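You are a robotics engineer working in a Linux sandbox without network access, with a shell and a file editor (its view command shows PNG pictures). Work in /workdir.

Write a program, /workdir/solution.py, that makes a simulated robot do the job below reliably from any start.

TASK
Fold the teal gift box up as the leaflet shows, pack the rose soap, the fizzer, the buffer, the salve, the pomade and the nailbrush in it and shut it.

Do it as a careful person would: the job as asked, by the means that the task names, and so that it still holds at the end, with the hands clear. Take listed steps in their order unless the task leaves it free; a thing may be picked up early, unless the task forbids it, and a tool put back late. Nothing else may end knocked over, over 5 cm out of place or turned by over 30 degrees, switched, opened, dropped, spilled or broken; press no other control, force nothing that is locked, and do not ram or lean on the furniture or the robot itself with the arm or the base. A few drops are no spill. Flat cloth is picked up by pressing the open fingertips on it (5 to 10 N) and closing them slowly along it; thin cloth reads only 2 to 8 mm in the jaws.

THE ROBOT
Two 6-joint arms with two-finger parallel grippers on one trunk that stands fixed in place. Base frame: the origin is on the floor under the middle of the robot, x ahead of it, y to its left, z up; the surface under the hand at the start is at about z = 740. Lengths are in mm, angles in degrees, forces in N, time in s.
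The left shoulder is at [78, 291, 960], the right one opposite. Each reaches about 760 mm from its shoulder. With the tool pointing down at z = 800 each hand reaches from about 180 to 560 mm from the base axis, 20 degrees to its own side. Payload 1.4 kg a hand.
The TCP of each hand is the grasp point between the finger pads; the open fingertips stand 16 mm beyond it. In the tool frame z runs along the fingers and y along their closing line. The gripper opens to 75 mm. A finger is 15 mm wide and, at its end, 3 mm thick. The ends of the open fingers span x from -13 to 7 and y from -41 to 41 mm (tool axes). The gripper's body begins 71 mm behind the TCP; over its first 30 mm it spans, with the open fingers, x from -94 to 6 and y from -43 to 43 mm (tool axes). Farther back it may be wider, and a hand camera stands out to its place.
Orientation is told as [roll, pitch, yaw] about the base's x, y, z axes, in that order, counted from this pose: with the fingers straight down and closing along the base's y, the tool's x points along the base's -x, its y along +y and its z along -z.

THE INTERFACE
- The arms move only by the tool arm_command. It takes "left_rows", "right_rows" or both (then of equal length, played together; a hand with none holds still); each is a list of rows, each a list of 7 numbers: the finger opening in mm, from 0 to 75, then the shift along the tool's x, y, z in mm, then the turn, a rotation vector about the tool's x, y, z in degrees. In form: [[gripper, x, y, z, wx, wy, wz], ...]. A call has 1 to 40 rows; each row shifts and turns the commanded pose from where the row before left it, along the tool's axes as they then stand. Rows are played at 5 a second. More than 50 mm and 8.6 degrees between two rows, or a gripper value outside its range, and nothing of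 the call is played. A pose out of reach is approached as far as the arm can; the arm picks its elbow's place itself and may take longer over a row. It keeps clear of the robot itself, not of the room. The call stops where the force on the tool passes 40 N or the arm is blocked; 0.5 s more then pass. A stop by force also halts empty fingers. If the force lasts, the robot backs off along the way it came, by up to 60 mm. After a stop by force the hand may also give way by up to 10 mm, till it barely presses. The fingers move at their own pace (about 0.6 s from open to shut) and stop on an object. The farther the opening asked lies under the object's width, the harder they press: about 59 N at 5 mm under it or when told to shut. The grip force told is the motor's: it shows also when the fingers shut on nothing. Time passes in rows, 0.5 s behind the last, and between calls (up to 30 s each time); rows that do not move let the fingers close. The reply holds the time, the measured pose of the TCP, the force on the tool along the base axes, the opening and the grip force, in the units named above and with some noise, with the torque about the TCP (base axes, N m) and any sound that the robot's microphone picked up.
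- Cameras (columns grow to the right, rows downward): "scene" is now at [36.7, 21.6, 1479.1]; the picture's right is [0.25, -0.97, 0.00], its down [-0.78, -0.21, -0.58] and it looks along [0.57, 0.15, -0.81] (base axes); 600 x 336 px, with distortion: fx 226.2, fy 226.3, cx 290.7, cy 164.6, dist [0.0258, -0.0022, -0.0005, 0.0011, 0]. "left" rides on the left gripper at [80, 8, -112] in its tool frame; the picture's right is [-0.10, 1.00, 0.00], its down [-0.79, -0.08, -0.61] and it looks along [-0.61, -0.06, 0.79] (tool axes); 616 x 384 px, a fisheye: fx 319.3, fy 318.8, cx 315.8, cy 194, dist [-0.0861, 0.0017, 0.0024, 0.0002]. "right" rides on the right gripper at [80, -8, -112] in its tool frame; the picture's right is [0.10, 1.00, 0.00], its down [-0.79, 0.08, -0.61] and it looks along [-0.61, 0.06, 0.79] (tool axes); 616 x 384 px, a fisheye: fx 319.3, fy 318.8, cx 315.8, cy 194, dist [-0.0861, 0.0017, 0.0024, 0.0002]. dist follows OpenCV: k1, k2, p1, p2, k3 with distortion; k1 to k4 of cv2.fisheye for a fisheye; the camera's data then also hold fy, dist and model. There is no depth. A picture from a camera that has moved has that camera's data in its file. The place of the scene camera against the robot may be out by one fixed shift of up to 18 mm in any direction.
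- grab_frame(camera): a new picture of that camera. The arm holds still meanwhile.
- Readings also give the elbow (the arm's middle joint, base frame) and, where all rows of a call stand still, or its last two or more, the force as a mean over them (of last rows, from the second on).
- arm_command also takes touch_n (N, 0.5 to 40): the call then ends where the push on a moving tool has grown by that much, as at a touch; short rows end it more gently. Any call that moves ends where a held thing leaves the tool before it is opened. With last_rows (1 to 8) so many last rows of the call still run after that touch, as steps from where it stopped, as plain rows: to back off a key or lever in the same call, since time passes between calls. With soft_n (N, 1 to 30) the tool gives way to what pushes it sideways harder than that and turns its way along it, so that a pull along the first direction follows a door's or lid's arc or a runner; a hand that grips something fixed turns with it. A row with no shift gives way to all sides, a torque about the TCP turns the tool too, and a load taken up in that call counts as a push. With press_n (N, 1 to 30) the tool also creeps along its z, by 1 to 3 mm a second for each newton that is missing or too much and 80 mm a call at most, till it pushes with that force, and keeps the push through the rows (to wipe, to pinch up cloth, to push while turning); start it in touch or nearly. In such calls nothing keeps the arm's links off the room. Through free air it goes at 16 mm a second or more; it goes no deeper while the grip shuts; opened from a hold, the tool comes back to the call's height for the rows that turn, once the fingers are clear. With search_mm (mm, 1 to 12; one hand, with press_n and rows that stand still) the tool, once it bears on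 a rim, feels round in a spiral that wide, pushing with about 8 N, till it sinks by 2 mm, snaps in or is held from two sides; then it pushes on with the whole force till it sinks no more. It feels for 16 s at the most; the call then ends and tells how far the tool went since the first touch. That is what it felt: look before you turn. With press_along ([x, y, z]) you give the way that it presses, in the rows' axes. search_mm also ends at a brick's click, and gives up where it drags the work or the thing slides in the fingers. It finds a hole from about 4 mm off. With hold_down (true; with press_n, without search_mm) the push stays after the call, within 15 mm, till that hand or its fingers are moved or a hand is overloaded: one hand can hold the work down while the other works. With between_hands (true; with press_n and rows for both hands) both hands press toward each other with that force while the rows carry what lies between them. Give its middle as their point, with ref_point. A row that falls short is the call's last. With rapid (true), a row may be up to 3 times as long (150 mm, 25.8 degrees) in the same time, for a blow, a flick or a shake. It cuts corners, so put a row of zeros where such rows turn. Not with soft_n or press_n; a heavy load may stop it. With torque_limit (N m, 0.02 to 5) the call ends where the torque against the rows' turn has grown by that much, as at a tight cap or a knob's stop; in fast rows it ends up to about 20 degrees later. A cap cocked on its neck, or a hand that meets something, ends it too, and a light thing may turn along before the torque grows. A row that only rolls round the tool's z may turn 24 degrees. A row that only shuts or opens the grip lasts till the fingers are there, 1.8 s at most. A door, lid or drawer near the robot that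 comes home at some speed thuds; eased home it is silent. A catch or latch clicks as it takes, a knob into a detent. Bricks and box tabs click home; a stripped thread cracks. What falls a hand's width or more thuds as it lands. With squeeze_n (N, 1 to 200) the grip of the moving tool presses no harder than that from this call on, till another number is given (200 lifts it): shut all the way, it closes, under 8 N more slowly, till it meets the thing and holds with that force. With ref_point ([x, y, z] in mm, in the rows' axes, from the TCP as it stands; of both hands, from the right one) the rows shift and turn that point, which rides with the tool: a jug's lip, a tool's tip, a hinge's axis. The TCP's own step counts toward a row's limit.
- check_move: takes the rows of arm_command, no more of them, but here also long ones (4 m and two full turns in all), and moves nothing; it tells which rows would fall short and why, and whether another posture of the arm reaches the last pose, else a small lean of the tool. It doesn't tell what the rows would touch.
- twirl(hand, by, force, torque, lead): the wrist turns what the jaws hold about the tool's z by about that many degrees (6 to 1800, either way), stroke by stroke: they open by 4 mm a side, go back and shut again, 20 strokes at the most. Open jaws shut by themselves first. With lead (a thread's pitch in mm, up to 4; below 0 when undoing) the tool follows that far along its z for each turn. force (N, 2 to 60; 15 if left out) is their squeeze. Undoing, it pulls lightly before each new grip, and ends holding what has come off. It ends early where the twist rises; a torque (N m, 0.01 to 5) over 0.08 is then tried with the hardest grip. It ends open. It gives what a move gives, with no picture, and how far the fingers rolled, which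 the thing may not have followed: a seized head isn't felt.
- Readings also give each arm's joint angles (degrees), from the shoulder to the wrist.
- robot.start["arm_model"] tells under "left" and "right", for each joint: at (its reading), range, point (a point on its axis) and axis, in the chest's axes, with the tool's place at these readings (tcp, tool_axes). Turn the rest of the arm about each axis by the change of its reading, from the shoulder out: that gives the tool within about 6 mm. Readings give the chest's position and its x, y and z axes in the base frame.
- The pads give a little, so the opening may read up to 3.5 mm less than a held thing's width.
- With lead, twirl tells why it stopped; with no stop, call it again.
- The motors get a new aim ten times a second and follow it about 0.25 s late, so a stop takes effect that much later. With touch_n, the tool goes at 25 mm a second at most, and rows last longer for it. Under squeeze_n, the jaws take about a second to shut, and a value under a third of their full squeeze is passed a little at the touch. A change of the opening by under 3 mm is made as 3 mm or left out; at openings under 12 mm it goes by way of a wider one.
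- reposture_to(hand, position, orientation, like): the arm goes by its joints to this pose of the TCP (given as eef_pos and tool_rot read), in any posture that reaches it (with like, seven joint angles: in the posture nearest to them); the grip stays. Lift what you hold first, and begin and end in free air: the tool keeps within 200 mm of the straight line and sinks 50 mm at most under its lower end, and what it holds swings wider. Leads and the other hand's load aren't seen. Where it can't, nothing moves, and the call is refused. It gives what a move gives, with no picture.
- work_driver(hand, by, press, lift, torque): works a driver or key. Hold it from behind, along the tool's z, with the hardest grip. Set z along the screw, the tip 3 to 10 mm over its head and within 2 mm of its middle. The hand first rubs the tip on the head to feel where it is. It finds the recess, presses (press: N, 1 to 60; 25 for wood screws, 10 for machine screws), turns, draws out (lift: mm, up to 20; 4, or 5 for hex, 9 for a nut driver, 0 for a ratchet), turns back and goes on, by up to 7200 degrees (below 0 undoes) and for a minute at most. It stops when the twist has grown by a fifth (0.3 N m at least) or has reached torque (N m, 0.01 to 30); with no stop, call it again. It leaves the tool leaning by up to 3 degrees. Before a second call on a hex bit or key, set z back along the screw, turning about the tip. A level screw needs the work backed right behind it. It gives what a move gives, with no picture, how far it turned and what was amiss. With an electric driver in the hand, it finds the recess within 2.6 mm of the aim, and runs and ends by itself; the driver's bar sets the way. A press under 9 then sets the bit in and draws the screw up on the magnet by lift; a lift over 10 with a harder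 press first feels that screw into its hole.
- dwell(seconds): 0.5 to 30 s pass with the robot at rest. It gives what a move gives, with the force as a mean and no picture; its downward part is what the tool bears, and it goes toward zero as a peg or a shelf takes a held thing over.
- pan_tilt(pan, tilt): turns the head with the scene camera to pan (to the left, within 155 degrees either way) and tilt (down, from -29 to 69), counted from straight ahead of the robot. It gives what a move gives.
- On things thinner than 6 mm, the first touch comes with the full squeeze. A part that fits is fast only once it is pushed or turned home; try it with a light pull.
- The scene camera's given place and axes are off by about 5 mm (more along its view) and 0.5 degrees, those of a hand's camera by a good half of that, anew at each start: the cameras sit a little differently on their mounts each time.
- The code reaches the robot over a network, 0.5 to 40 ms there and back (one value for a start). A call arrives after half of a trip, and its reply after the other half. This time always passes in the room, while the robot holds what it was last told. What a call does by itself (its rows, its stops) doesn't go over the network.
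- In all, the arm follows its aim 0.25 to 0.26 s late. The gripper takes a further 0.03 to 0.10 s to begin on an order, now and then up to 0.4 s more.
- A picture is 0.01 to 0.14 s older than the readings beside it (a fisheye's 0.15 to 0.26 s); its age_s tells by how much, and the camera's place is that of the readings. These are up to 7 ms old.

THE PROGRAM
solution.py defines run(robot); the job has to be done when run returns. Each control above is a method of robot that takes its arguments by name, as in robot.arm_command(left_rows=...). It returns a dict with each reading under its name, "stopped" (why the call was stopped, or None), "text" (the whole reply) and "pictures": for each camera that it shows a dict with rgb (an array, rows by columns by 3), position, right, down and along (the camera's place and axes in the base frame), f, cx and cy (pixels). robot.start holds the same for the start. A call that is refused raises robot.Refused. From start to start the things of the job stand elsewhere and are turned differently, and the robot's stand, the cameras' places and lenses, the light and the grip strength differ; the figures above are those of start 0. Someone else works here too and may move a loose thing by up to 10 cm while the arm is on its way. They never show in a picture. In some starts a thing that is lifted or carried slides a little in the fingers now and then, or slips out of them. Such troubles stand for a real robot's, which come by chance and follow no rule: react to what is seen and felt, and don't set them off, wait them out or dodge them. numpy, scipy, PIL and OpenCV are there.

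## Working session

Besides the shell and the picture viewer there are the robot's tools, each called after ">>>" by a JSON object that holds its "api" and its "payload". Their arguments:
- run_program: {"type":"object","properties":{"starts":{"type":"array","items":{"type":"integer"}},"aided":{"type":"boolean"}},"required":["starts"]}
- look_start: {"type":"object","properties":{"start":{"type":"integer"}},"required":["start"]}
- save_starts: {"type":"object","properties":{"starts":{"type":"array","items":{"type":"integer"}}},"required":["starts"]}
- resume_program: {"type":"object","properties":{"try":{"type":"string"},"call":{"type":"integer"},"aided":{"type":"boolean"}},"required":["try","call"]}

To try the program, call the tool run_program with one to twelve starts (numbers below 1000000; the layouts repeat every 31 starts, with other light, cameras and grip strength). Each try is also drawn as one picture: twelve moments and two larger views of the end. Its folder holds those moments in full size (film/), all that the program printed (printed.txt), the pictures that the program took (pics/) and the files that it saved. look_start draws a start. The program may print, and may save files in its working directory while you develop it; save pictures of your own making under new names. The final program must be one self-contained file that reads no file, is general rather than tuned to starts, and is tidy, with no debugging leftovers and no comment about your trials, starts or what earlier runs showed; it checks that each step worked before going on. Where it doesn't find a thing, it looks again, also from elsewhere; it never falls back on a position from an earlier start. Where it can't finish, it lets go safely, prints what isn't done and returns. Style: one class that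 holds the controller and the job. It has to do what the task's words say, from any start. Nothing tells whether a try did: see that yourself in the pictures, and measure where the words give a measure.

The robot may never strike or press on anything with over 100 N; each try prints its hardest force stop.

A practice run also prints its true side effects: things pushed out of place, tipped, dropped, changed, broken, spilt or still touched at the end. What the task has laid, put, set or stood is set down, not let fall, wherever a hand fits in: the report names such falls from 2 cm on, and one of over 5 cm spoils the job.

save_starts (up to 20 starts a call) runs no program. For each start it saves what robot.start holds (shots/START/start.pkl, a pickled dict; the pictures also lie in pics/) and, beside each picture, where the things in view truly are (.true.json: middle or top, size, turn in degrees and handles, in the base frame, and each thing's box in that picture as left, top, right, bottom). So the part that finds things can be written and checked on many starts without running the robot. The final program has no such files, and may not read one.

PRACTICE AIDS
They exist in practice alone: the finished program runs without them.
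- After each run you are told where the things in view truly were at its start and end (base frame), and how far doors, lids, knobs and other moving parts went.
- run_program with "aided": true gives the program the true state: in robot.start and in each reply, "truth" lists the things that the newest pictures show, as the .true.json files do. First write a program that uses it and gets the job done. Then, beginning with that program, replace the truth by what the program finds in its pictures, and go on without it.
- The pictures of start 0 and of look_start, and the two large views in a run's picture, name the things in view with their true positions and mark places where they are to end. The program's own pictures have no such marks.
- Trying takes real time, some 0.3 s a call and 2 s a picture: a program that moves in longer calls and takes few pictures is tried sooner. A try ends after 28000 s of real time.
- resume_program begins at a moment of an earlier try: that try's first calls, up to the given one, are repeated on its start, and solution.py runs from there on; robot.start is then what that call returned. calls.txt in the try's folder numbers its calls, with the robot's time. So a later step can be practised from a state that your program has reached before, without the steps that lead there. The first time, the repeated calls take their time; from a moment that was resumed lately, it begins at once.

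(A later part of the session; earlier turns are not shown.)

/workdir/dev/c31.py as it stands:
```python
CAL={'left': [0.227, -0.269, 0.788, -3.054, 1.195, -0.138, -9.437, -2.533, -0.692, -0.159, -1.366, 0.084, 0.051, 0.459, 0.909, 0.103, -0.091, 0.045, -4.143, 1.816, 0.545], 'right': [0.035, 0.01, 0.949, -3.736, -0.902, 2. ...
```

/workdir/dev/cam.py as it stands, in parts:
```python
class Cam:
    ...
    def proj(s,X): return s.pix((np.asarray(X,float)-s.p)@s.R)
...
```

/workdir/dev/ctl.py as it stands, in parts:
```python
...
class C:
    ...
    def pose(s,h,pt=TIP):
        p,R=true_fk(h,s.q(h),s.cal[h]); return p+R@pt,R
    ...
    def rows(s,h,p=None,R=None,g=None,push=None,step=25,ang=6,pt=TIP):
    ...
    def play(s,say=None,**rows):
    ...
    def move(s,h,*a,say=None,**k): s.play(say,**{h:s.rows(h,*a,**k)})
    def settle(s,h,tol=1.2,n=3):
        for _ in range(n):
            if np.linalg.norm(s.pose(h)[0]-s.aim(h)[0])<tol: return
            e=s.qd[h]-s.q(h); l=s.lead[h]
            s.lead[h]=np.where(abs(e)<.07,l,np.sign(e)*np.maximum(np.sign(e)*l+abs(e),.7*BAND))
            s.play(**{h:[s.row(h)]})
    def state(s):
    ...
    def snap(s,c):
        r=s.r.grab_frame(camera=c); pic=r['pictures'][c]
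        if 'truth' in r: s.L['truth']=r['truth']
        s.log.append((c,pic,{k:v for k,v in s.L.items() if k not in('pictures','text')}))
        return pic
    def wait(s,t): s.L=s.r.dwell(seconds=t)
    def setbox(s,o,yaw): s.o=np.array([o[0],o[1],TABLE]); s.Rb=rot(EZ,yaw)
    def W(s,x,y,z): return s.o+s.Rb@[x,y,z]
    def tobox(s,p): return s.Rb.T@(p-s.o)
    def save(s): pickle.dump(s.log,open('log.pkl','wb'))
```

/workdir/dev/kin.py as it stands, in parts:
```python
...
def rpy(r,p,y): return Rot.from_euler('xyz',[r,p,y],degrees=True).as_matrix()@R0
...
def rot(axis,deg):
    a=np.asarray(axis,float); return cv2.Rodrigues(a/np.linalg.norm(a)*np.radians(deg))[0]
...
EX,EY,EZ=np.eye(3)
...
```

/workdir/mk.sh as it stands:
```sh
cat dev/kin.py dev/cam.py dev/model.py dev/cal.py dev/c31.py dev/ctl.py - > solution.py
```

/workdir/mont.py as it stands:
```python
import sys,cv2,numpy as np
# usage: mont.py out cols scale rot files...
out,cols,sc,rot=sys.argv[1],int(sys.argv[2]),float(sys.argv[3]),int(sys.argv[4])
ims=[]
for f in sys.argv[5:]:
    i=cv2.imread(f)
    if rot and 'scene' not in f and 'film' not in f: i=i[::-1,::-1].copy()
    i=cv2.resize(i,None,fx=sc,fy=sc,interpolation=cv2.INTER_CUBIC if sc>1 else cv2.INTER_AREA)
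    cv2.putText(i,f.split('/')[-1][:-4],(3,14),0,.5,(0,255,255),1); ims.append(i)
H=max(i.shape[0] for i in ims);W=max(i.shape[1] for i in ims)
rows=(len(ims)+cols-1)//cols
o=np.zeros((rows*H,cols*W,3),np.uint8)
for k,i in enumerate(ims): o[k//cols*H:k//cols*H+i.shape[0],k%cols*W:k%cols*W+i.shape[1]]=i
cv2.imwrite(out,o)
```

```bash
cd /workdir && cat dev/cal.py dev/c31.py dev/ctl.py && cat mock.py last.sh && sed -n '/^def run/,$p' solution.py
```

```text
def rotv(v): return cv2.Rodrigues(np.radians(np.asarray(v,float)))[0]
def grav(O,A,R):
    C=np.array([(O[1]+O[2])/2,(O[2]+O[3])/2,(O[3]+O[4])/2,O[4]+62*R[:,2]+10*R[:,0]]); m=np.array([1.3,.9,.45,1.15])*9.81e-3
    return np.array([(m[j-1:]@(C[j-1:]-O[j]))[:2]@[A[j][1],-A[j][0]] for j in range(1,5)])
# offsets 0:6, base shift 6:9, base tilt 9:11, sag 11:15, mount turn 15:18, mount shift 18:21
def true_fk(h,q,c):
    _,R,O,A=fk(h,q,True); q=q+c[:6]; q[1:5]+=c[11:15]*grav(O,A,R)
    p,R=fk(h,q); T=rotv([c[9],c[10],0])
    return T@(p-O[0])+O[0]+c[6:9],T@R
def true_ik(h,p,R,c):
    T=rotv([c[9],c[10],0]); B=np.array([60,300*SIDE[h],960.])
    q=ik(h,T.T@(p-B-c[6:9])+B,T.T@R)
    if q is None: return None
    q=q-c[:6]; _,R,O,A=fk(h,q,True); q[1:5]-=c[11:15]*grav(O,A,R)
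    return q
CAL={'left': [0.227, -0.269, 0.788, -3.054, 1.195, -0.138, -9.437, -2.533, -0.692, -0.159, -1.366, 0.084, 0.051, 0.459, 0.909, 0.103, -0.091, 0.045, -4.143, 1.816, 0.545], 'right': [0.035, 0.01, 0.949, -3.736, -0.902, 2.475, -12.046, -1.814, 1.516, -0.069, -1.384, 0.076, -0.006, 0.428, 0.882, -0.008, -0.005, -0.0, 4.29, -0.82, -4.088]}
BAND=np.array([.28,.72,.55,.42,.4,.45])
KP=np.array([80,80,80,40,10,10.])
TIP=np.array([0,0,16.])
TABLE=740.
class C:
    def __init__(s,robot,cal):
        s.r=robot; s.L=robot.start; s.cal={h:np.array(cal[h]) for h in HANDS}; s.log=[]
        s.cmd={};s.qd={};s.lead={};s.push={}
        s.G={h:float(np.clip(s.L[h+'_opening'],0,75)) for h in HANDS}
        for h in HANDS: s.sync(h)
        s.ang={}
    def q(s,h):
        q=ik(h,np.array(s.L[h+'_eef_pos']),rpy(*s.L[h+'_tool_rot'])); r=np.delete(s.L[h+'_joint angles'],2)
        return r if q is None else np.clip(q,r-.05,r+.05)
    def sync(s,h):
        q=s.q(h); s.cmd[h]=fk(h,q); s.qd[h]=q; s.lead[h]=np.zeros(6); s.push[h]=np.zeros(3)
    def pose(s,h,pt=TIP):
        p,R=true_fk(h,s.q(h),s.cal[h]); return p+R@pt,R
    def aim(s,h,pt=TIP):
        p,R=true_fk(h,s.qd[h],s.cal[h]); return p+R@pt,R
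    def row(s,h):
        p,R,O,A=fk(h,s.qd[h],True); tau=np.cross(A,p+R@TIP-O)@s.push[h]/1000
        p,R=fk(h,s.qd[h]+s.lead[h]+np.degrees(tau/KP)); p0,R0_=s.cmd[h]; s.cmd[h]=(p,R)
        return [s.G[h],*map(float,R0_.T@(p-p0)),*map(float,Rot.from_matrix(R0_.T@R).as_rotvec(degrees=True))]
    def rows(s,h,p=None,R=None,g=None,push=None,step=25,ang=6,pt=TIP):
        p0,Ra=s.aim(h,pt); p=p0 if p is None else np.array(p,float); R=Ra if R is None else R
        if g is not None: s.G[h]=float(g)
        f0=s.push[h]; f1=f0 if push is None else np.array(push,float)
        rv=Rot.from_matrix(Ra.T@R).as_rotvec(degrees=True)
        n=max(1,int(np.ceil(max(np.linalg.norm(p-p0)/step,np.linalg.norm(rv)/ang,np.linalg.norm(f1-f0)/3))))
        out=[]
        for t in np.arange(1,n+1)/n:
            Rt=Ra@rotv(rv*t); q=true_ik(h,p0+(p-p0)*t-Rt@pt,Rt,s.cal[h])
            if q is None or (q<LO).any() or (q>HI).any(): raise RuntimeError(f'unreachable {h} {p} {to_rpy(R)} t={t} {q}')
            dq=q-s.qd[h]; lim=np.maximum(BAND,abs(s.lead[h])-.05*abs(dq))
            s.lead[h]=np.clip(s.lead[h]+3*dq,-lim,lim); s.qd[h]=q; s.push[h]=f0+(f1-f0)*t; out.append(s.row(h))
        return out
    def play(s,say=None,**rows):
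        n=max(map(len,rows.values()))
        rows={h:r+[[s.G[h]]+[0.]*6]*(n-len(r)) for h,r in rows.items()}
        for i in range(0,n,40):
            s.L=s.r.arm_command(**{h+'_rows':r[i:i+40] for h,r in rows.items()})
            ex=[l for l in s.L['text'].split('\n') if not l.startswith(('time','left_','right_','chest','head','left joints','right joints'))]
            if ex or s.L['stopped']: print('  !!',s.L['time'],ex,s.L['stopped'])
        for h in rows:
            if say: s.tell(h,say)
    def tell(s,h,say):
        p=s.pose(h)[0]
        print('%.0f'%s.L['time'],say,h[0],'tip',s.tobox(p),'err',s.Rb.T@(p-s.aim(h)[0]),'F',s.Rb.T@s.L[h+'_force'],s.state())
    def move(s,h,*a,say=None,**k): s.play(say,**{h:s.rows(h,*a,**k)})
    def settle(s,h,tol=1.2,n=3):
        for _ in range(n):
            if np.linalg.norm(s.pose(h)[0]-s.aim(h)[0])<tol: return
            e=s.qd[h]-s.q(h); l=s.lead[h]
            s.lead[h]=np.where(abs(e)<.07,l,np.sign(e)*np.maximum(np.sign(e)*l+abs(e),.7*BAND))
            s.play(**{h:[s.row(h)]})
    def state(s):
        o=[]
        for t in s.L.get('truth',[]):
            n=t['name'][14:]
            if 'now' in t and abs(s.ang.get(n,0)-t['now'])>.4: s.ang[n]=t['now']; o.append('%s=%.0f'%(n,t['now']))
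            if t['name']=='teal gift box':
                b=(*t['centre'],t['yaw'],t['tilt'])
                if b!=s.ang.get('box'): s.ang['box']=b; o.append('box=%g,%g,%g y%g t%g'%b)
        return ' '.join(o)
    def snap(s,c):
        r=s.r.grab_frame(camera=c); pic=r['pictures'][c]
        if 'truth' in r: s.L['truth']=r['truth']
        s.log.append((c,pic,{k:v for k,v in s.L.items() if k not in('pictures','text')}))
        return pic
    def wait(s,t): s.L=s.r.dwell(seconds=t)
    def setbox(s,o,yaw): s.o=np.array([o[0],o[1],TABLE]); s.Rb=rot(EZ,yaw)
    def W(s,x,y,z): return s.o+s.Rb@[x,y,z]
    def tobox(s,p): return s.Rb.T@(p-s.o)
    def save(s): pickle.dump(s.log,open('log.pkl','wb'))
import sys,runpy,io,contextlib
from lib import *
from scipy.spatial import cKDTree
def body(h,p,R,g):
    """spheres (centre, radius) of the hand and forearm"""
    S=[]
    for s in (-1,1):
        for z in np.arange(14,-70,-7.):
            t=16-z; w=3+.15*t if t<30 else 7.5+.45*(t-30)
            for x in np.linspace(7,-5-.69*t,2+int(t/15)): S+= [(x,s*(g/2+1),z,1),(x,s*(g/2+w-1),z,1)]
    nf=len(S)
    for x in np.linspace(-86,-2,6):
        for y in np.linspace(-35,35,5):
            for z in (-79,-93): S.append((x,y,z,9))
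    for z in range(-110,-170,-14): S.append((-44,0,z,31))
    for x in range(0,80,12): S.append((x,8*SIDE[h],-127,7))
    S.append((88,8*SIDE[h],-122,20))
    S=np.array(S); C=S[:,:3]@R.T+p; r=list(S[:,3]); q=ik(h,p,R); E=[]
    if q is not None:
        _,_,O,A=fk(h,q,True); o=A[4]*SIDE[h]
        E=[(O[4]+o*50,33),(O[3],42),((O[3]+O[4])/2+o*30,30)]+[(O[3]+(O[2]-O[3])*t,36) for t in np.linspace(.1,1,10)]
    return np.vstack([C]+[e[0] for e in E]),np.array(r+[e[1] for e in E]),nf
class Mock:
    class Refused(Exception): pass
    def __init__(s,st,cal):
        s.start=start(st); s.L=dict(s.start); s.L['text']='time'; s.n=0; s.cal=cal; s.msg=[]
        s.T={h:(np.array(s.L[h+'_eef_pos']),rpy(*s.L[h+'_tool_rot'])) for h in HANDS}
    def arm_command(s,left_rows=None,right_rows=None,**k):
        rows={h:r for h,r in (('left',left_rows),('right',right_rows)) if r}; s.n+=1; w={}
        for i in range(len(left_rows or right_rows)):
            for h,r in rows.items():
                r=r[i]; assert np.linalg.norm(r[1:4])<50 and np.linalg.norm(r[4:])<8.6,r
                p,R=s.T[h]; p=p+R@r[1:4]; R=R@rotv(r[4:]); s.T[h]=p,R; q=ik(h,p,R)
                s.L.update({h+'_eef_pos':list(p),h+'_tool_rot':list(to_rpy(R)),h+'_joint angles':list(np.insert(q,2,0)),h+'_opening':r[0]})
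                m=min((q-[-148,-88,20,-88,2,-118]).min(),([148,118,150,88,178,118]-q).min())
                if m<4: w[h+' q']=q.round()
            B={h:body(h,*true_fk(h,ik(h,*s.T[h]),np.array(s.cal[h])),s.L[h+'_opening']) for h in HANDS}
            a,b=B['left'],B['right']; D=np.linalg.norm(a[0][:,None]-b[0],axis=2)-a[1][:,None]-b[1]
            if D.min()<20: w['hands']=round(min(w.get('hands',99),D.min()))
            for h,(C,r,nf) in B.items():
                z=(C[nf:,2]-r[nf:]).min()-740
                if z<25: w[h+' table']=round(min(z,w.get(h+' table',99)))
            s.L['time']+=.2
        if w:
            f=sys._getframe(); ln=[]
            while f:
                if f.f_code.co_filename=='solution.py': ln.append(f.f_lineno)
                f=f.f_back
            s.msg.append(f'call {s.n} {w} '+open('solution.py').read().split('\n')[ln[-1]-1].strip()[:70])
        return dict(s.L)
    def grab_frame(s,camera): s.n+=1; return {'pictures':s.start['pictures']}
    def dwell(s,seconds): s.n+=1; return dict(s.L)
    def pan_tilt(s,**k): s.n+=1; return dict(s.L)
if __name__=='__main__':
    g=runpy.run_path('solution.py'); m=Mock(31,g['CAL'])
    try:
        with contextlib.redirect_stdout(io.StringIO()): g['run'](m)
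    except RuntimeError as e:
        import traceback; print('FAIL',e,traceback.extract_tb(e.__traceback__)[1].line)
    print('\n'.join(m.msg[:25])); print('calls',m.n)
# last.sh cols scale sel(sed expr) [rundir]
D=${4:-$(ls -d runs/* | tail -1)}
python3 mont.py v/a.png $1 $2 1 $(ls $D/pics/*.png | grep -v '/000_' | sort -V | sed -n "$3")
def run(robot):
    c=C(robot,CAL); c.setbox((359.3,26.8),-3.0); Rb=c.Rb
    c.move('left',c.W(-10,70,60),Rb@rpy(0,-25,-70),g=0)
    c.move('left',c.W(-10,70,8),step=8); c.settle('left'); c.move('left',c.W(-10,70,3),step=2); c.tell('left','on'); c.move('left',push=(0,0,-20)); c.tell('left','pressed')
    h='right'; pt=np.array([0,-3,16.]); Y=-55
    def tell(w): print('  ',w,c.tobox(c.pose(h,pt)[0]),Rb.T@c.L[h+'_force'],c.state())
    def arc(a,r,t): a=np.radians(a); return c.W(96.5+r*np.cos(a)+t*np.sin(a),Y,z0+1.5+r*np.sin(a)-t*np.cos(a))
    R=Rb@rpy(0,0,-86)
    c.move(h,c.W(153,Y,50),R,g=0,pt=pt)
    c.move(h,c.W(153,Y,12),step=8,pt=pt); c.settle(h); c.wait(.5); c.snap(h); tell('above')
    for z in (8,5,2,-1,-4): c.move(h,c.W(153,Y,z),step=3,pt=pt); tell('down%d'%z)
    c.snap(h)
    z0=c.tobox(c.pose(h,pt)[0])[2]
    c.move(h,c.W(153,Y,z0),pt=pt)
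    c.play(right=c.rows(h,c.W(146,Y,z0),push=(-1,0,0),step=3,pt=pt)+c.rows(h,push=(-5,0,-1))); tell('press'); c.snap(h)
    c.move(h,push=(-10,0,-1)); tell('press10'); c.snap(h)
    z0=c.tobox(c.pose(h,pt)[0])[2]
    for a in (5,10,15,20,25,30,40,50,60,70):
        u=np.array([np.cos(np.radians(a)),0,np.sin(np.radians(a))])
        b=np.arctan2(c.tobox(c.pose(h,pt)[0])[2]-z0,c.tobox(c.pose(h,pt)[0])[0]-92); u=np.array([np.cos(b),0,np.sin(b)])
        c.move(h,arc(a,48,1.5),push=-10*Rb@u,step=2,pt=pt); tell('arc%d'%a)
    c.snap('left');c.snap(h)
    c.move(h,c.W(155,Y,50),push=(0,0,0),step=8,pt=pt); tell('off')
    for i in range(3): c.wait(5); tell('wait')
    c.snap(h); c.save()
```

View /workdir/start0/pics/000_scene.png

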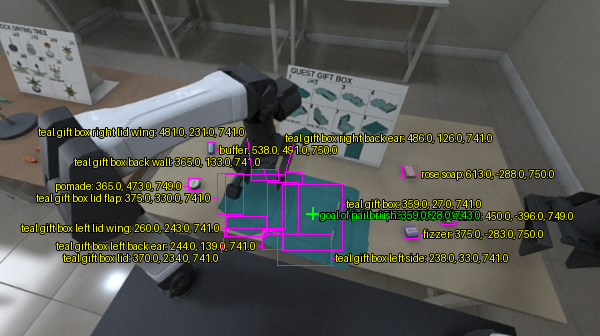

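```bash
cd /workdir && python3 -c "
import json,glob
f=glob.glob('shots/31/pics/*scene.true.json')[0]
T=json.load(open(f))
T=T if isinstance(T,list) else T
print(json.dumps(T)[:5000])
"; ls runs; ls runs/010_start31 runs/010_start31/film; cat lib.py; ls v
```

```text
{"time_s": 0.0, "things": [{"name": "teal gift box", "centre": [359.0, 27.0, 741.0], "size": [193.0, 163.0, 3.0], "yaw": -3.0, "tilt": 0, "foot_top_z": [740.0, 743.0], "box": [252, 155, 312, 218]}, {"name": "rose soap", "centre": [613.0, -288.0, 750.0], "size": [52.0, 34.0, 20.0], "yaw": -164.0, "tilt": 0, "foot_top_z": [740.0, 760.0], "box": [370, 107, 387, 123]}, {"name": "teal gift box inside", "top": [359.0, 28.0, 743.0], "size": [166.0, 126.0], "yaw": -3.0}, {"name": "fizzer", "centre": [375.0, -283.0, 750.0], "size": [36.0, 36.0, 20.0], "yaw": 110.0, "tilt": 0, "foot_top_z": [740.0, 760.0], "box": [381, 170, 398, 187]}, {"name": "buffer", "centre": [538.0, 491.0, 750.0], "size": [56.0, 24.0, 20.0], "yaw": -153.0, "tilt": 0, "foot_top_z": [740.0, 760.0], "box": [133, 124, 147, 141]}, {"name": "salve", "centre": [450.0, -396.0, 749.0], "size": [36.0, 36.0, 18.0], "yaw": -7.0, "tilt": 0, "foot_top_z": [740.0, 758.0], "box": [416, 150, 430, 163]}, {"name": "pomade", "centre": [365.0, 473.0, 749.0], "size": [42.0, 42.0, 19.0], "yaw": -169.0, "tilt": 0, "foot_top_z": [740.0, 759.0], "box": [121, 174, 139, 189]}, {"name": "nailbrush", "centre": [549.0, 362.0, 750.0], "size": [60.0, 28.0, 20.0], "yaw": -120.0, "tilt": 0, "foot_top_z": [740.0, 760.0], "box": [172, 122, 192, 138]}, {"name": "teal gift box lid flap", "centre": [375.0, 330.0, 741.0], "handles": [[376.0, 343.0, 741.0]], "moves": "turns", "axis": [1.0, -0.05, 0.0], "pivot": [374.0, 310.0, 741.0], "now": 0.0, "shut_open": [90.0, 0.0], "box": [167, 154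, 195, 208]}, {"name": "teal gift box left lid wing", "centre": [260.0, 243.0, 741.0], "handles": [[246.0, 255.0, 741.0]], "moves": "turns", "axis": [0.05, 1.0, 0.0], "pivot": [278.0, 239.0, 741.0], "now": 0.0, "shut_open": [90.0, 0.0], "box": [182, 209, 232, 226]}, {"name": "teal gift box lid", "centre": [370.0, 234.0, 741.0], "moves": "turns", "axis": [1.0, -0.05, 0.0], "pivot": [366.0, 157.0, 741.0], "now": 0.0, "shut_open": [90.0, 0.0], "box": [180, 153, 244, 213]}, {"name": "teal gift box inner wall", "centre": [351.0, -135.0, 741.0], "handles": [[350.0, -151.0, 741.0]], "moves": "turns", "axis": [-1.0, 0.05, 0.0], "pivot": [352.0, -111.0, 741.0], "now": -0.0, "shut_open": [90.0, 0.0], "box": [330, 159, 349, 218]}, {"name": "teal gift box wall top", "centre": [352.0, -107.0, 741.0], "moves": "turns", "axis": [-1.0, 0.05, 0.0], "pivot": [352.0, -104.0, 741.0], "now": -0.0, "shut_open": [90.0, 0.0], "box": [328, 159, 332, 218]}, {"name": "teal gift box left back ear", "centre": [244.0, 139.0, 741.0], "handles": [[255.0, 159.0, 741.0]], "moves": "turns", "axis": [1.0, -0.05, 0.0], "pivot": [242.0, 111.0, 741.0], "now": 0.0, "shut_open": [90.0, 0.0], "box": [230, 215, 253, 231]}, {"name": "teal gift box right lid wing", "centre": [481.0, 231.0, 741.0], "handles": [[496.0, 241.0, 741.0]], "moves": "turns", "axis": [-0.05, -1.0, 0.0], "pivot": [462.0, 229.0, 741.0], "now": 0.0, "shut_open": [90.0, 0.0], "box": [197, 142, 242, 156]}, {"name": "teal gift box front wall", "centre": [354.0, -79.0, 741.0], "moves": "turns", "axis": [-1.0, 0.05, 0.0], "pivot": [355.0, -55.0, 741.0], "now": -0.0, "shut_open": [90.0, 0.0], "box": [311, 157, 329, 219]}]}
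003_start31
004_start31
005_start0
005_start11
005_start13
005_start31
005_start4
006_start31
007_start31
008_start31
009_start31
010_start31
runs/010_start31:
calls.txt
film
film.png
log.pkl
pics
printed.txt
solution.py

runs/010_start31/film:
00_0s.png
01_6s.png
02_11s.png
03_16s.png
04_22s.png
05_28s.png
06_34s.png
07_40s.png
08_47s.png
09_52s.png
10_58s.png
11_58s.png
import pickle,json,numpy as np,glob
def start(s): return pickle.load(open(f'/workdir/shots/{s}/start.pkl','rb'))
def truth(s):
    T={}
    for f in glob.glob(f'/workdir/shots/{s}/pics/*.true.json'):
        for t in json.load(open(f))['things']:
            t=dict(t); t.pop('box',None); T[t['name']]=t
    return T
exec(open('/workdir/dev/kin.py').read()); exec(open('/workdir/dev/cam.py').read())
def boxpose(T):
    b=T['teal gift box']; c=np.array(b['centre'][:2]); 
    M={'lid flap':(0,303.7),'lid':(0,207.1),'left lid wing':(-110.8,210.5),'right lid wing':(110.8,210.5),'inner wall':(0,-161.6),'front wall':(0,-106.2),'back wall':(0,106.2),'wall top':(0,-134),'left side':(-121.1,0),'right side':(121.1,0),'left back ear':(-120.9,105.8),'right back ear':(120.9,105.8),'left front ear':(-120.9,-107.4),'right front ear':(120.9,-107.4)}
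    A=[(0,0)];Bq=[c]
    for k,v in M.items():
        if 'teal gift box '+k in T: A.append(v);Bq.append(T['teal gift box '+k]['centre'][:2])
    A=np.array(A,float)@[1,1j];Bq=np.array(Bq,float)@[1,1j]
    z=((Bq-Bq.mean())*np.conj(A-A.mean())).sum()+1e3*np.exp(1j*np.radians(b['yaw'])); z/=abs(z); o=Bq.mean()-z*A.mean()
    return np.array([o.real,o.imag,740]),np.degrees(np.angle(z))
exec(open('/workdir/dev/model.py').read())
exec(open('/workdir/dev/cal.py').read())
a.png
b.png
```

```bash
cd /workdir && cat runs/010_start31/printed.txt | cut -c1-200 | head -60; cat runs/008_start31/printed.txt | cut -c1-160 | head -70
```

```text
9 on l tip [-6.1 68.6  5.6] err [ 4.  -1.5  2.6] F [-0.8 -1.1  1.2] box=359,27,741 y-3 t0
11 pressed l tip [-6.7 70.4  3.8] err [3.5 0.3 0.9] F [-4.   1.4 23.8] 
   above [152.  -54.5  11.6] [-3.  -1.8  1.2] box=360,26,741 y-3 t0
   down8 [152.3 -54.1   6.8] [1.2 0.9 2.3] 
   down5 [152.5 -53.9   5.4] [4.4 2.  1.6] 
   down2 [152.7 -53.6   2.9] [ 2.4 -0.2  3.5] 
   down-1 [152.6 -53.9   2.5] [-1.8 -1.4  3.6] 
   down-4 [152.7 -54.    2.5] [2.8 0.2 5.6] 
   press [142.2 -53.8   1.3] [ 2.2 -2.7  2.7] 
   press10 [141.  -53.4   1. ] [12.  -0.3  2.6] 
   arc5 [140.8 -53.    1.2] [ 6.4 -2.5  1.2] 
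   arc10 [140.8 -53.2   1.3] [ 9.5 -2.2 -0.1] 
   arc15 [141.  -53.4   1.3] [10.6 -0.9 -1.9] 
   arc20 [140.8 -53.7   2.8] [ 9.6 -0.1 -2.3] right side=2
   arc25 [ 93.9 -41.1   7.4] [-3.9 -2.5  0.8] right side=1
   arc30 [ 99.  -49.3   3.2] [0.4 2.8 3.3] right side=0
   arc40 [ 86.6 -48.6   4.5] [-1.3 -0.6 -0.1] 
   arc50 [149.3 -72.3  25.8] [-5.8 -2.5 -1. ] 
   arc60 [ 77.6 -48.6  17. ] [ 1.3 -0.  -0.6] 
   arc70 [127.8 -71.5  26.4] [ 2.8  1.9 -0.6] 
   off [154.5 -55.   49.8] [-9.1 -5.   0.2] 
   wait [154.9 -54.8  50.5] [-7.7 -2.8  0.5] 
   wait [154.8 -54.9  50.2] [-8.6 -2.9 -0.6] 
   wait [154.8 -54.9  50.2] [-8.2 -4.4 -0.6] 
Traceback (most recent call last):
  File "solution.py", line 209, in run
    c.move(h,c.W(155,-30,60),R,g=0,pt=pt)
    ~~~~~~^^^^^^^^^^^^^^^^^^^^^^^^^^^^^^^
  File "solution.py", line 175, in move
    def move(s,h,*a,say=None,**k): s.play(say,**{h:s.rows(h,*a,**k)})
                                                   ~~~~~~^^^^^^^^^^
  File "solution.py", line 159, in rows
    if q is None or (q<LO).any() or (q>HI).any(): raise RuntimeError(f'unreachable {h} {p} {to_rpy(R)} t={t} {q}')
                                                  ^^^^^^^^^^^^^^^^^^^^^^^^^^^^^^^^^^^^^^^^^^^^^^^^^^^^^^^^^^^^^^^^
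RuntimeError: unreachable right [512.5 -11.3 800. ] [ 5.  0. 87.] t=0.8095238095238095 [ 28.6  67.7  29.6  88.2  87.6 -43.8]
```

View /workdir/runs/010_start31/film/06_34s.png

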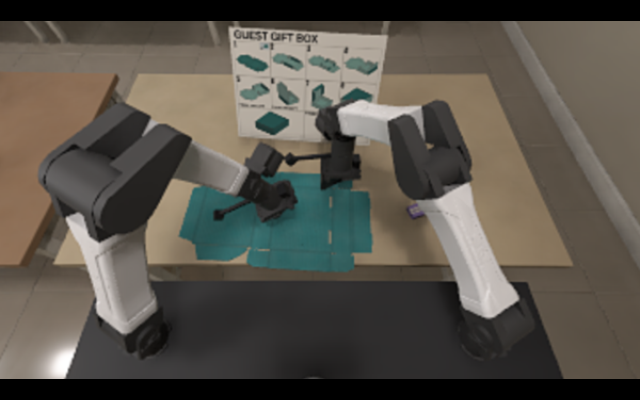

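```bash
cd /workdir && sh mk.sh <<'E'
def run(robot):
    c=C(robot,CAL); c.setbox((359.3,26.8),-3.0); Rb=c.Rb
    c.move('left',c.W(0,70,60),Rb@rpy(0,-25,-70),g=0)
    c.move('left',c.W(0,70,8),step=8); c.settle('left'); c.move('left',c.W(0,70,3),step=2); c.move('left',push=(0,0,-20)); c.tell('left','pressed')
    h='right'; Y=-60; G=40
    R=Rb@rot(EY,-22)@rpy(0,-15,90)
    sg=-np.sign((Rb.T@R)[0,1]); pt=np.array([0,sg*G/2,16.])
    def tell(w): print('  ',w,c.tobox(c.pose(h,pt)[0]),Rb.T@c.L[h+'_force'],c.state())
    def arc(a,r,t): a=np.radians(a); return c.W(-(96.5+r*np.cos(a)+t*np.sin(a)),Y,1.5+r*np.sin(a)-t*np.cos(a))
    c.move(h,c.W(-160,Y,50),R,g=G,pt=pt)
    c.move(h,c.W(-160,Y,-18),step=8,pt=pt); c.settle(h); c.wait(.5); c.snap(h); tell('below')
    c.move(h,c.W(-136,Y,-18),step=4,pt=pt); tell('under')
    cur=0
    for top in (30,60,90,110,130):
        for a in range(cur,top+1,10):
            c.move(h,arc(a,38,1.5),step=4,pt=pt); tell('arc%d'%a)
        cur=max(top-50,-10)
        c.play(right=sum([c.rows(h,arc(a,38,1.5),step=6,pt=pt) for a in range(top,cur-1,-10)],[])); tell('back')
        c.wait(5); tell('w5'); c.snap(h)
    for i in range(3): c.wait(20); tell('wait')
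    c.snap(h); c.save()
E
python3 mock.py
```

```text
calls 71
```

>>> {"api": "run_program", "payload": {"starts": [31], "aided": true}}

```text
start 31: the program crashed; ended at 16 s after 10 calls; force stops 0; side effects: gift is still touched; picture: runs/011_start31/film.png
truly, at the start (base frame, mm): teal gift box middle [359.0, 27.0, 741.0], turned -3.0 degrees; rose soap middle [613.0, -288.0, 750.0], turned -164.0 degrees; teal gift box inside top [359.0, 28.0, 743.0], turned -3.0 degrees; fizzer middle [375.0, -283.0, 750.0], turned 110.0 degrees; buffer middle [538.0, 491.0, 750.0], turned -153.0 degrees; salve middle [450.0, -396.0, 749.0], turned -7.0 degrees; pomade middle [365.0, 473.0, 749.0], turned -169.0 degrees; nailbrush middle [549.0, 362.0, 750.0], turned -120.0 degrees; teal gift box lid flap middle [375.0, 330.0, 741.0], turned to 0.0 degrees (shut 90.0, open 0.0); teal gift box left lid wing middle [260.0, 243.0, 741.0], turned to 0.0 degrees (shut 90.0, open 0.0); teal gift box lid middle [370.0, 234.0, 741.0], turned to 0.0 degrees (shut 90.0, open 0.0); teal gift box inner wall middle [351.0, -135.0, 741.0], turned to -0.0 degrees (shut 90.0, open 0.0); teal gift box wall top middle [352.0, -107.0, 741.0], turned to -0.0 degrees (shut 90.0, open 0.0); teal gift box left back ear middle [244.0, 139.0, 741.0], turned to 0.0 degrees (shut 90.0, open 0.0); teal gift box right lid wing middle [481.0, 231.0, 741.0], turned to 0.0 degrees (shut 90.0, open 0.0); teal gift box front wall middle [354.0, -79.0, 741.0], turned to -0.0 degrees (shut 90.0, open 0.0)
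truly, at the end (base frame, mm): teal gift box middle [360.0, 26.0, 741.0], turned -3.0 degrees; rose soap middle [613.0, -288.0, 750.0], turned -164.0 degrees; teal gift box inside top [360.0, 28.0, 743.0], turned -3.0 degrees; fizzer middle [375.0, -283.0, 750.0], turned 110.0 degrees; buffer middle [538.0, 491.0, 750.0], turned -153.0 degrees; salve middle [450.0, -396.0, 749.0], turned -7.0 degrees; pomade middle [365.0, 473.0, 749.0], turned -169.0 degrees; nailbrush middle [549.0, 362.0, 750.0], turned -120.0 degrees; teal gift box back wall middle [365.0, 133.0, 741.0], turned to 0.0 degrees (shut 90.0, open 0.0); teal gift box left front ear middle [233.0, -74.0, 742.0], turned to -0.0 degrees (shut 90.0, open 0.0); teal gift box left back ear middle [244.0, 138.0, 741.0], turned to 0.0 degrees (shut 90.0, open 0.0); teal gift box right back ear middle [486.0, 126.0, 741.0], turned to 0.0 degrees (shut 90.0, open 0.0); teal gift box lid middle [371.0, 233.0, 742.0], turned to -0.0 degrees (shut 90.0, open 0.0); teal gift box left side middle [239.0, 33.0, 741.0], turned to 0.0 degrees (shut 90.0, open 0.0); teal gift box right side middle [481.0, 20.0, 741.0], turned to 0.0 degrees (shut 90.0, open 0.0); teal gift box wall top middle [353.0, -108.0, 742.0], turned to -0.0 degrees (shut 90.0, open 0.0)
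truly, parts that move: teal gift box lid flap turns from 90 (shut) to 0 (open) degrees: 0 at the start, 0 to 0 on the way, 0 at the end; teal gift box left lid wing turns from 90 (shut) to 0 (open) degrees: 0 at the start, 0 to 0 on the way, 0 at the end; teal gift box lid turns from 90 (shut) to 0 (open) degrees: 0 at the start, 0 to 0 on the way, -0 at the end; teal gift box inner wall turns from 90 (shut) to 0 (open) degrees: -0 at the start, -0 to -0 on the way, -0 at the end; teal gift box wall top turns from 90 (shut) to 0 (open) degrees: -0 at the start, -0 to -0 on the way, -0 at the end; teal gift box left back ear turns from 90 (shut) to 0 (open) degrees: 0 at the start, 0 to 0 on the way, 0 at the end; teal gift box right lid wing turns from 90 (shut) to 0 (open) degrees: 0 at the start, 0 to 0 on the way, 0 at the end; teal gift box front wall turns from 90 (shut) to 0 (open) degrees: -0 at the start, -0 to -0 on the way, -0 at the end
11 pressed l tip [-0.  73.1  3.7] err [0.2 3.  0.8] F [-1.6  1.2 25.3] box=359,27,741 y-3 t0
  !! 15.1 ["right hand out of reach, approached as far as the arm can: row 16 (row 16: the arm would meet the robot's body; short by 19.0 mm and 4.0 degrees)"] None
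  !! 16.4 ["right hand out of reach, approached as far as the arm can: row 4 (row 4: the arm would meet the robot's body; short by 5.0 mm and 0.0 degrees)"] None
Traceback (most recent call last):
  File "solution.py", line 211, in run
    c.move(h,c.W(-160,Y,-18),step=8,pt=pt); c.settle(h); c.wait(.5); c.snap(h); tell('below')
                                            ~~~~~~~~^^^
  File "solution.py", line 181, in settle
    s.play(**{h:[s.row(h)]})
    ~~~~~~^^^^^^^^^^^^^^^^^^
  File "solution.py", line 167, in play
    s.L=s.r.arm_command(**{h+'_rows':r[i:i+40] for h,r in rows.items()})
        ~~~~~~~~~~~~~~~^^^^^^^^^^^^^^^^^^^^^^^^^^^^^^^^^^^^^^^^^^^^^^^^^
Refused: row 1 steps farther than a row can; nothing moved
```

```bash
cd /workdir && cat runs/011_start31/calls.txt | cut -c1-300 | tail -4; python3 - <<'E'
from lib import *
L=pickle.load(open('runs/005_start31/log.pkl','rb'))
S=[l for l in L if l[0]=='scene']
from PIL import Image
ims=[]
for l in (S[0],S[3]):
    c=Cam(l[1]); im=cv2.resize(c.rgb,None,fx=2,fy=2)
    for x in range(60,241,20):
        uv=c.proj([[x,0,893]])[0]*2; cv2.circle(im,tuple(uv.astype(int)),2,(255,255,0),-1); cv2.putText(im,str(x),tuple(uv.astype(int)+[5,3]),0,.4,(255,255,0))
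    ims.append(im)
Image.fromarray(ims[1]).save('v/a.png')
E
```

```text
6 9.4 s arm_command
7 11.4 s arm_command
8 15.1 s arm_command
9 16.4 s arm_command
```

View /workdir/v/a.png

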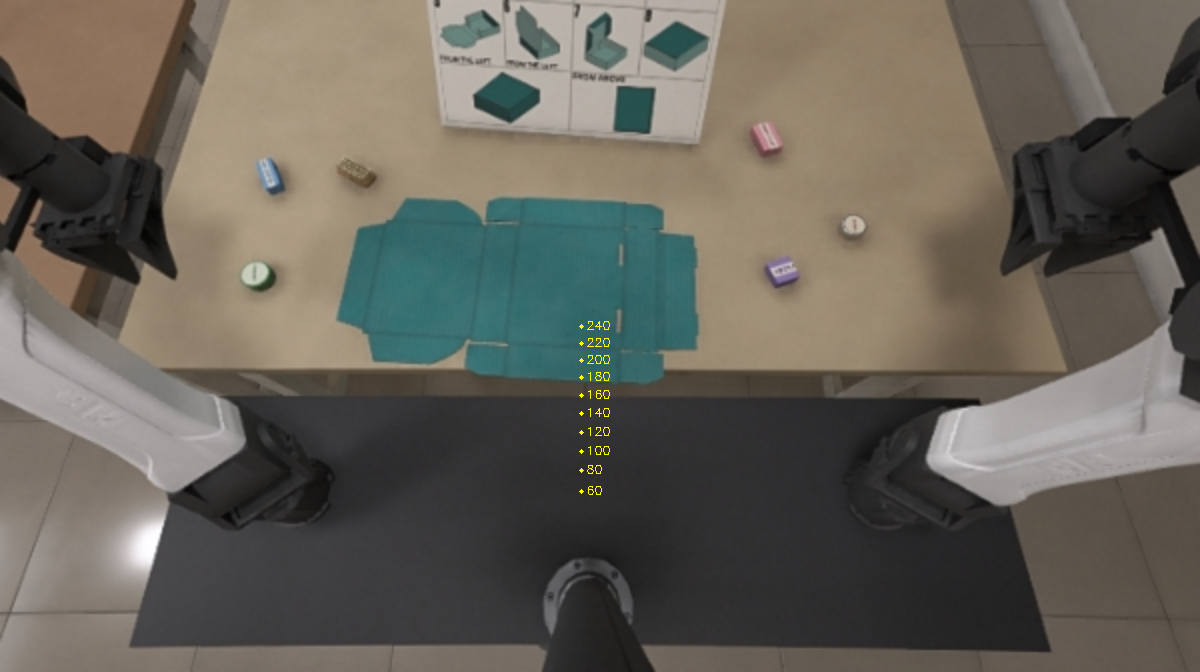

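View /workdir/runs/011_start31/film.png

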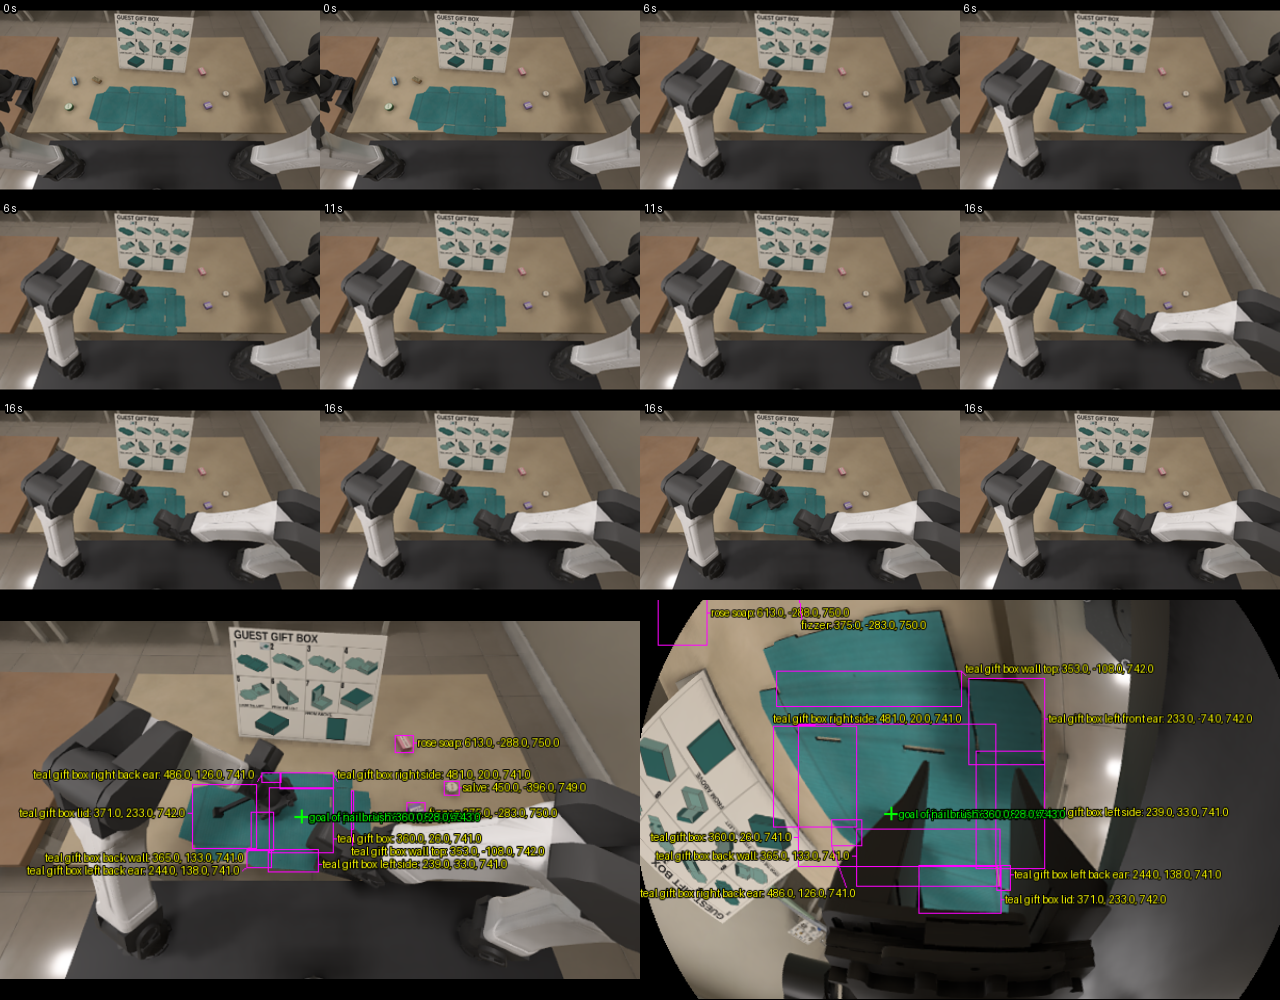

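```bash
cd /workdir && sh mk.sh <<'E'
def run(robot):
    c=C(robot,CAL); c.setbox((359.3,26.8),-3.0); Rb=c.Rb
    c.move('left',c.W(0,70,60),Rb@rpy(0,-25,-70),g=0)
    c.move('left',c.W(0,70,8),step=8); c.settle('left'); c.move('left',c.W(0,70,3),step=2); c.move('left',push=(0,0,-20)); c.tell('left','pressed')
    h='right'; Y=-50; G=75
    R=Rb@rot(EY,-13)@rpy(0,-20,90)
    sg=-np.sign((Rb.T@R)[0,1]); pt=np.array([0,sg*G/2,6.])
    def tell(w): print(' ',w,c.tobox(c.pose(h,pt)[0]).round(),(Rb.T@c.L[h+'_force']).round(),c.state())
    def arc(a,r,t): a=np.radians(a); return c.W(-(96.5+r*np.cos(a)+t*np.sin(a)),Y,1.5+r*np.sin(a)-t*np.cos(a))
    c.move(h,c.W(-151,Y,50),R,g=G,pt=pt)
    c.move(h,c.W(-151,Y,0),step=8,pt=pt); c.settle(h); c.wait(.5); c.snap(h); tell('below')
    cur=0
    for top in (30,60,90,110,130):
        for a in range(cur,top+1,10):
            u=np.array([np.cos(np.radians(a)),0,-np.sin(np.radians(a))])
            c.move(h,arc(a,49,1.5),step=4,pt=pt,push=Rb@u*np.interp(a,[10,60],[6,0])); tell('arc%d'%a)
        cur=max(top-70,0)
        c.play(right=sum([c.rows(h,arc(a,49,1.5)-5*Rb[:,0],step=6,pt=pt,push=(0,0,0)) for a in range(top,cur-1,-10)],[])); tell('back')
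        c.wait(5); tell('w5'); c.snap(h)
    for i in range(3): c.wait(20); tell('wait')
    c.snap(h); c.save()
E
python3 mock.py
```

```text
calls 74
```

>>> {"api": "run_program", "payload": {"starts": [31], "aided": true}}

```text
start 31: the program ran to its end; ended at 170 s after 73 calls; force stops 0; side effects: gift is still touched; picture: runs/012_start31/film.png
truly, at the start (base frame, mm): teal gift box middle [359.0, 27.0, 741.0], turned -3.0 degrees; rose soap middle [613.0, -288.0, 750.0], turned -164.0 degrees; teal gift box inside top [359.0, 28.0, 743.0], turned -3.0 degrees; fizzer middle [375.0, -283.0, 750.0], turned 110.0 degrees; buffer middle [538.0, 491.0, 750.0], turned -153.0 degrees; salve middle [450.0, -396.0, 749.0], turned -7.0 degrees; pomade middle [365.0, 473.0, 749.0], turned -169.0 degrees; nailbrush middle [549.0, 362.0, 750.0], turned -120.0 degrees; teal gift box lid flap middle [375.0, 330.0, 741.0], turned to 0.0 degrees (shut 90.0, open 0.0); teal gift box left lid wing middle [260.0, 243.0, 741.0], turned to 0.0 degrees (shut 90.0, open 0.0); teal gift box lid middle [370.0, 234.0, 741.0], turned to 0.0 degrees (shut 90.0, open 0.0); teal gift box inner wall middle [351.0, -135.0, 741.0], turned to -0.0 degrees (shut 90.0, open 0.0); teal gift box wall top middle [352.0, -107.0, 741.0], turned to -0.0 degrees (shut 90.0, open 0.0); teal gift box left back ear middle [244.0, 139.0, 741.0], turned to 0.0 degrees (shut 90.0, open 0.0); teal gift box right lid wing middle [481.0, 231.0, 741.0], turned to 0.0 degrees (shut 90.0, open 0.0); teal gift box front wall middle [354.0, -79.0, 741.0], turned to -0.0 degrees (shut 90.0, open 0.0)
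truly, at the end (base frame, mm): teal gift box middle [369.0, 21.0, 741.0], turned -2.0 degrees; rose soap middle [613.0, -288.0, 750.0], turned -164.0 degrees; teal gift box inside top [369.0, 23.0, 743.0], turned -2.0 degrees; fizzer middle [375.0, -283.0, 750.0], turned 110.0 degrees; buffer middle [538.0, 491.0, 750.0], turned -153.0 degrees; salve middle [450.0, -396.0, 749.0], turned -7.0 degrees; pomade middle [365.0, 473.0, 749.0], turned -169.0 degrees; nailbrush middle [549.0, 362.0, 750.0], turned -120.0 degrees; teal gift box back wall middle [373.0, 127.0, 742.0], turned to 0.0 degrees (shut 90.0, open 0.0); teal gift box left side middle [248.0, 26.0, 742.0], turned to 0.4 degrees (shut 90.0, open 0.0); teal gift box left front ear middle [245.0, -82.0, 742.0], turned to -0.0 degrees (shut 90.0, open 0.0); teal gift box left back ear middle [252.0, 131.0, 742.0], turned to 1.3 degrees (shut 90.0, open 0.0); teal gift box right back ear middle [494.0, 123.0, 742.0], turned to 1.3 degrees (shut 90.0, open 0.0); teal gift box lid middle [377.0, 228.0, 742.0], turned to -0.0 degrees (shut 90.0, open 0.0); teal gift box front wall middle [366.0, -85.0, 742.0], turned to 0.0 degrees (shut 90.0, open 0.0); teal gift box wall top middle [365.0, -113.0, 742.0], turned to 0.0 degrees (shut 90.0, open 0.0)
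truly, parts that move: teal gift box lid flap turns from 90 (shut) to 0 (open) degrees: 0 at the start, 0 to 0 on the way, 0 at the end; teal gift box left lid wing turns from 90 (shut) to 0 (open) degrees: 0 at the start, 0 to 0 on the way, 0 at the end; teal gift box lid turns from 90 (shut) to 0 (open) degrees: 0 at the start, -0.3 to 0 on the way, -0 at the end; teal gift box inner wall turns from 90 (shut) to 0 (open) degrees: -0 at the start, -0 to -0 on the way, 0 at the end; teal gift box wall top turns from 90 (shut) to 0 (open) degrees: -0 at the start, -0 to -0 on the way, 0 at the end; teal gift box left back ear turns from 90 (shut) to 0 (open) degrees: 0 at the start, 0 to 1.5 on the way, 1.3 at the end; teal gift box right lid wing turns from 90 (shut) to 0 (open) degrees: 0 at the start, 0 to 0 on the way, 0 at the end; teal gift box front wall turns from 90 (shut) to 0 (open) degrees: -0 at the start, -0 to 0.1 on the way, 0 at the end
. -1.] box=364,25,741 y-2 t0
  arc10 [-137.  -55.    8.] [-4.  3. -4.] box=364,25,743 y-2 t1 back wall=1 left side=6
  arc20 [-138.  -56.   14.] [-3.  2. -6.] box=364,25,744 y-2 t2 back wall=2 left side=7 right back ear=2
  arc30 [-137.  -59.   21.] [-1.  2. -3.] box=364,24,741 y-2 t0 back wall=0 left side=0 right back ear=1
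  arc40 [-129.  -53.   30.] [-1. -1. -2.] 
  arc50 [-128.  -52.   37.] [-1. -0. -2.] 
  arc60 [-123.  -49.   43.] [ 0. -1. -1.] 
  back [-152.  -53.   -1.] [ 2. -0.  1.] 
  w5 [-152.  -53.   -1.] [1. 1. 2.] 
  arc0 [-137.  -54.    1.] [-6. -3.  1.] box=365,24,741 y-2 t0 left side=1
  arc10 [-136.  -54.    9.] [-3.  1. -4.] box=365,24,744 y-2 t1 back wall=1 left side=7
  arc20 [-137.  -56.   14.] [-2.  2. -4.] box=365,24,744 y-2 t2 back wall=2 right back ear=2
  arc30 [-134.  -55.   24.] [ 0. -1. -3.] box=365,24,741 y-2 t0 back wall=0 left side=0 right back ear=1
  arc40 [-130.  -53.   31.] [-1. -1. -5.] 
  arc50 [-128.  -51.   38.] [-1.  1. -2.] 
  arc60 [-123.  -50.   44.] [-1. -1. -2.] 
  arc70 [-116.  -49.   48.] [-0. -1. -2.] 
  arc80 [-109.  -51.   50.] [-2. -2.  0.] 
  arc90 [-100.  -52.   50.] [-2. -2. -1.] 
  back [-150.  -53.   16.] [ 1. -0.  2.] box=366,24,741 y-2 t0
  w5 [-150.  -53.   16.] [ 1. -0.  2.] 
  arc20 [-130.  -57.   18.] [-3. -2.  2.] 
  arc30 [-129.  -55.   26.] [-0.  1. -2.] 
  arc40 [-130.  -54.   33.] [-0.  1. -3.] 
  arc50 [-128.  -53.   39.] [-3. -1. -1.] 
  arc60 [-123.  -50.   44.] [-1.  0. -2.] box=366,23,741 y-2 t0
  arc70 [-116.  -50.   48.] [-3. -2. -1.] 
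  arc80 [-109.  -51.   49.] [-3. -1.  1.] 
  arc90 [-100.  -50.   51.] [-3. -2. -0.] 
  arc100 [-91. -50.  50.] [-3. -2.  0.] 
  arc110 [-83. -52.  48.] [-2. -2.  1.] 
  back [-142.  -54.   31.] [ 1. -0.  1.] 
  w5 [-142.  -53.   31.] [ 1. -0.  2.] box=367,23,741 y-2 t0
  arc40 [-133.  -56.   30.] [-1. -2. -0.] 
  arc50 [-128.  -52.   38.] [-1. -0. -2.] 
  arc60 [-123.  -50.   46.] [ 0.  1. -2.] 
  arc70 [-115.  -49.   50.] [-1. -1. -1.] 
  arc80 [-108.  -51.   51.] [-3. -2.  0.] 
  arc90 [-100.  -51.   50.] [-3. -2. -0.] 
  arc100 [-91. -52.  51.] [-4. -3.  0.] 
  arc110 [-84. -52.  48.] [-3. -2.  1.] 
  arc120 [-76. -51.  46.] [-4. -3.  0.] 
  arc130 [-68. -51.  40.] [-2. -2.  1.] 
  back [-129.  -52.   46.] [ 3.  2. -2.] 
  w5 [-129.  -52.   46.] [ 3.  2. -2.] 
  wait [-129.  -52.   46.] [ 3.  3. -0.] box=368,22,741 y-2 t0
  wait [-129.  -52.   46.] [ 3.  3. -1.] box=369,22,741 y-2 t0
  wait [-129.  -52.   46.] [ 2.  1. -1.] box=369,21,741 y-2 t0
```

```bash
cd /workdir && head -12 runs/012_start31/printed.txt; python3 mont.py v/a.png 2 1 0 runs/012_start31/film/01* $(ls runs/012_start31/pics/*.png | grep -v /000_ | sort -V | head -1)
```

```text
11 pressed l tip [ 0.2 73.2  3.8] err [0.4 3.1 0.8] F [-2.6  0.8 26.8] box=359,27,741 y-3 t0
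  below [-151.  -51.   -0.] [ 0.  3. -1.] box=360,26,741 y-3 t0
  arc0 [-139.  -54.    2.] [-6. -3.  0.] box=362,25,741 y-2 t0 left side=1
  arc10 [-138.  -54.    7.] [-4.  1. -4.] box=363,25,742 y-2 t1 back wall=1 left side=6 right back ear=1
  arc20 [-139.  -55.   13.] [-2. -0. -4.] box=363,25,744 y-2 t2 back wall=2 left side=7 left back ear=2 right back ear=2
  arc30 [-141.  -57.   20.] [-2.  1. -4.] left side=7
  back [-152.  -53.   -1.] [0. 0. 2.] box=363,25,741 y-2 t0 back wall=0 left side=0 right back ear=1
  w5 [-152.  -53.   -1.] [ 0. -0.  1.] 
  arc0 [-138.  -54.    1.] [-5. -1. -1.] box=364,25,741 y-2 t0
  arc10 [-137.  -55.    8.] [-4.  3. -4.] box=364,25,743 y-2 t1 back wall=1 left side=6
  arc20 [-138.  -56.   14.] [-3.  2. -6.] box=364,25,744 y-2 t2 back wall=2 left side=7 right back ear=2
  arc30 [-137.  -59.   21.] [-1.  2. -3.] box=364,24,741 y-2 t0 back wall=0 left side=0 right back ear=1
```

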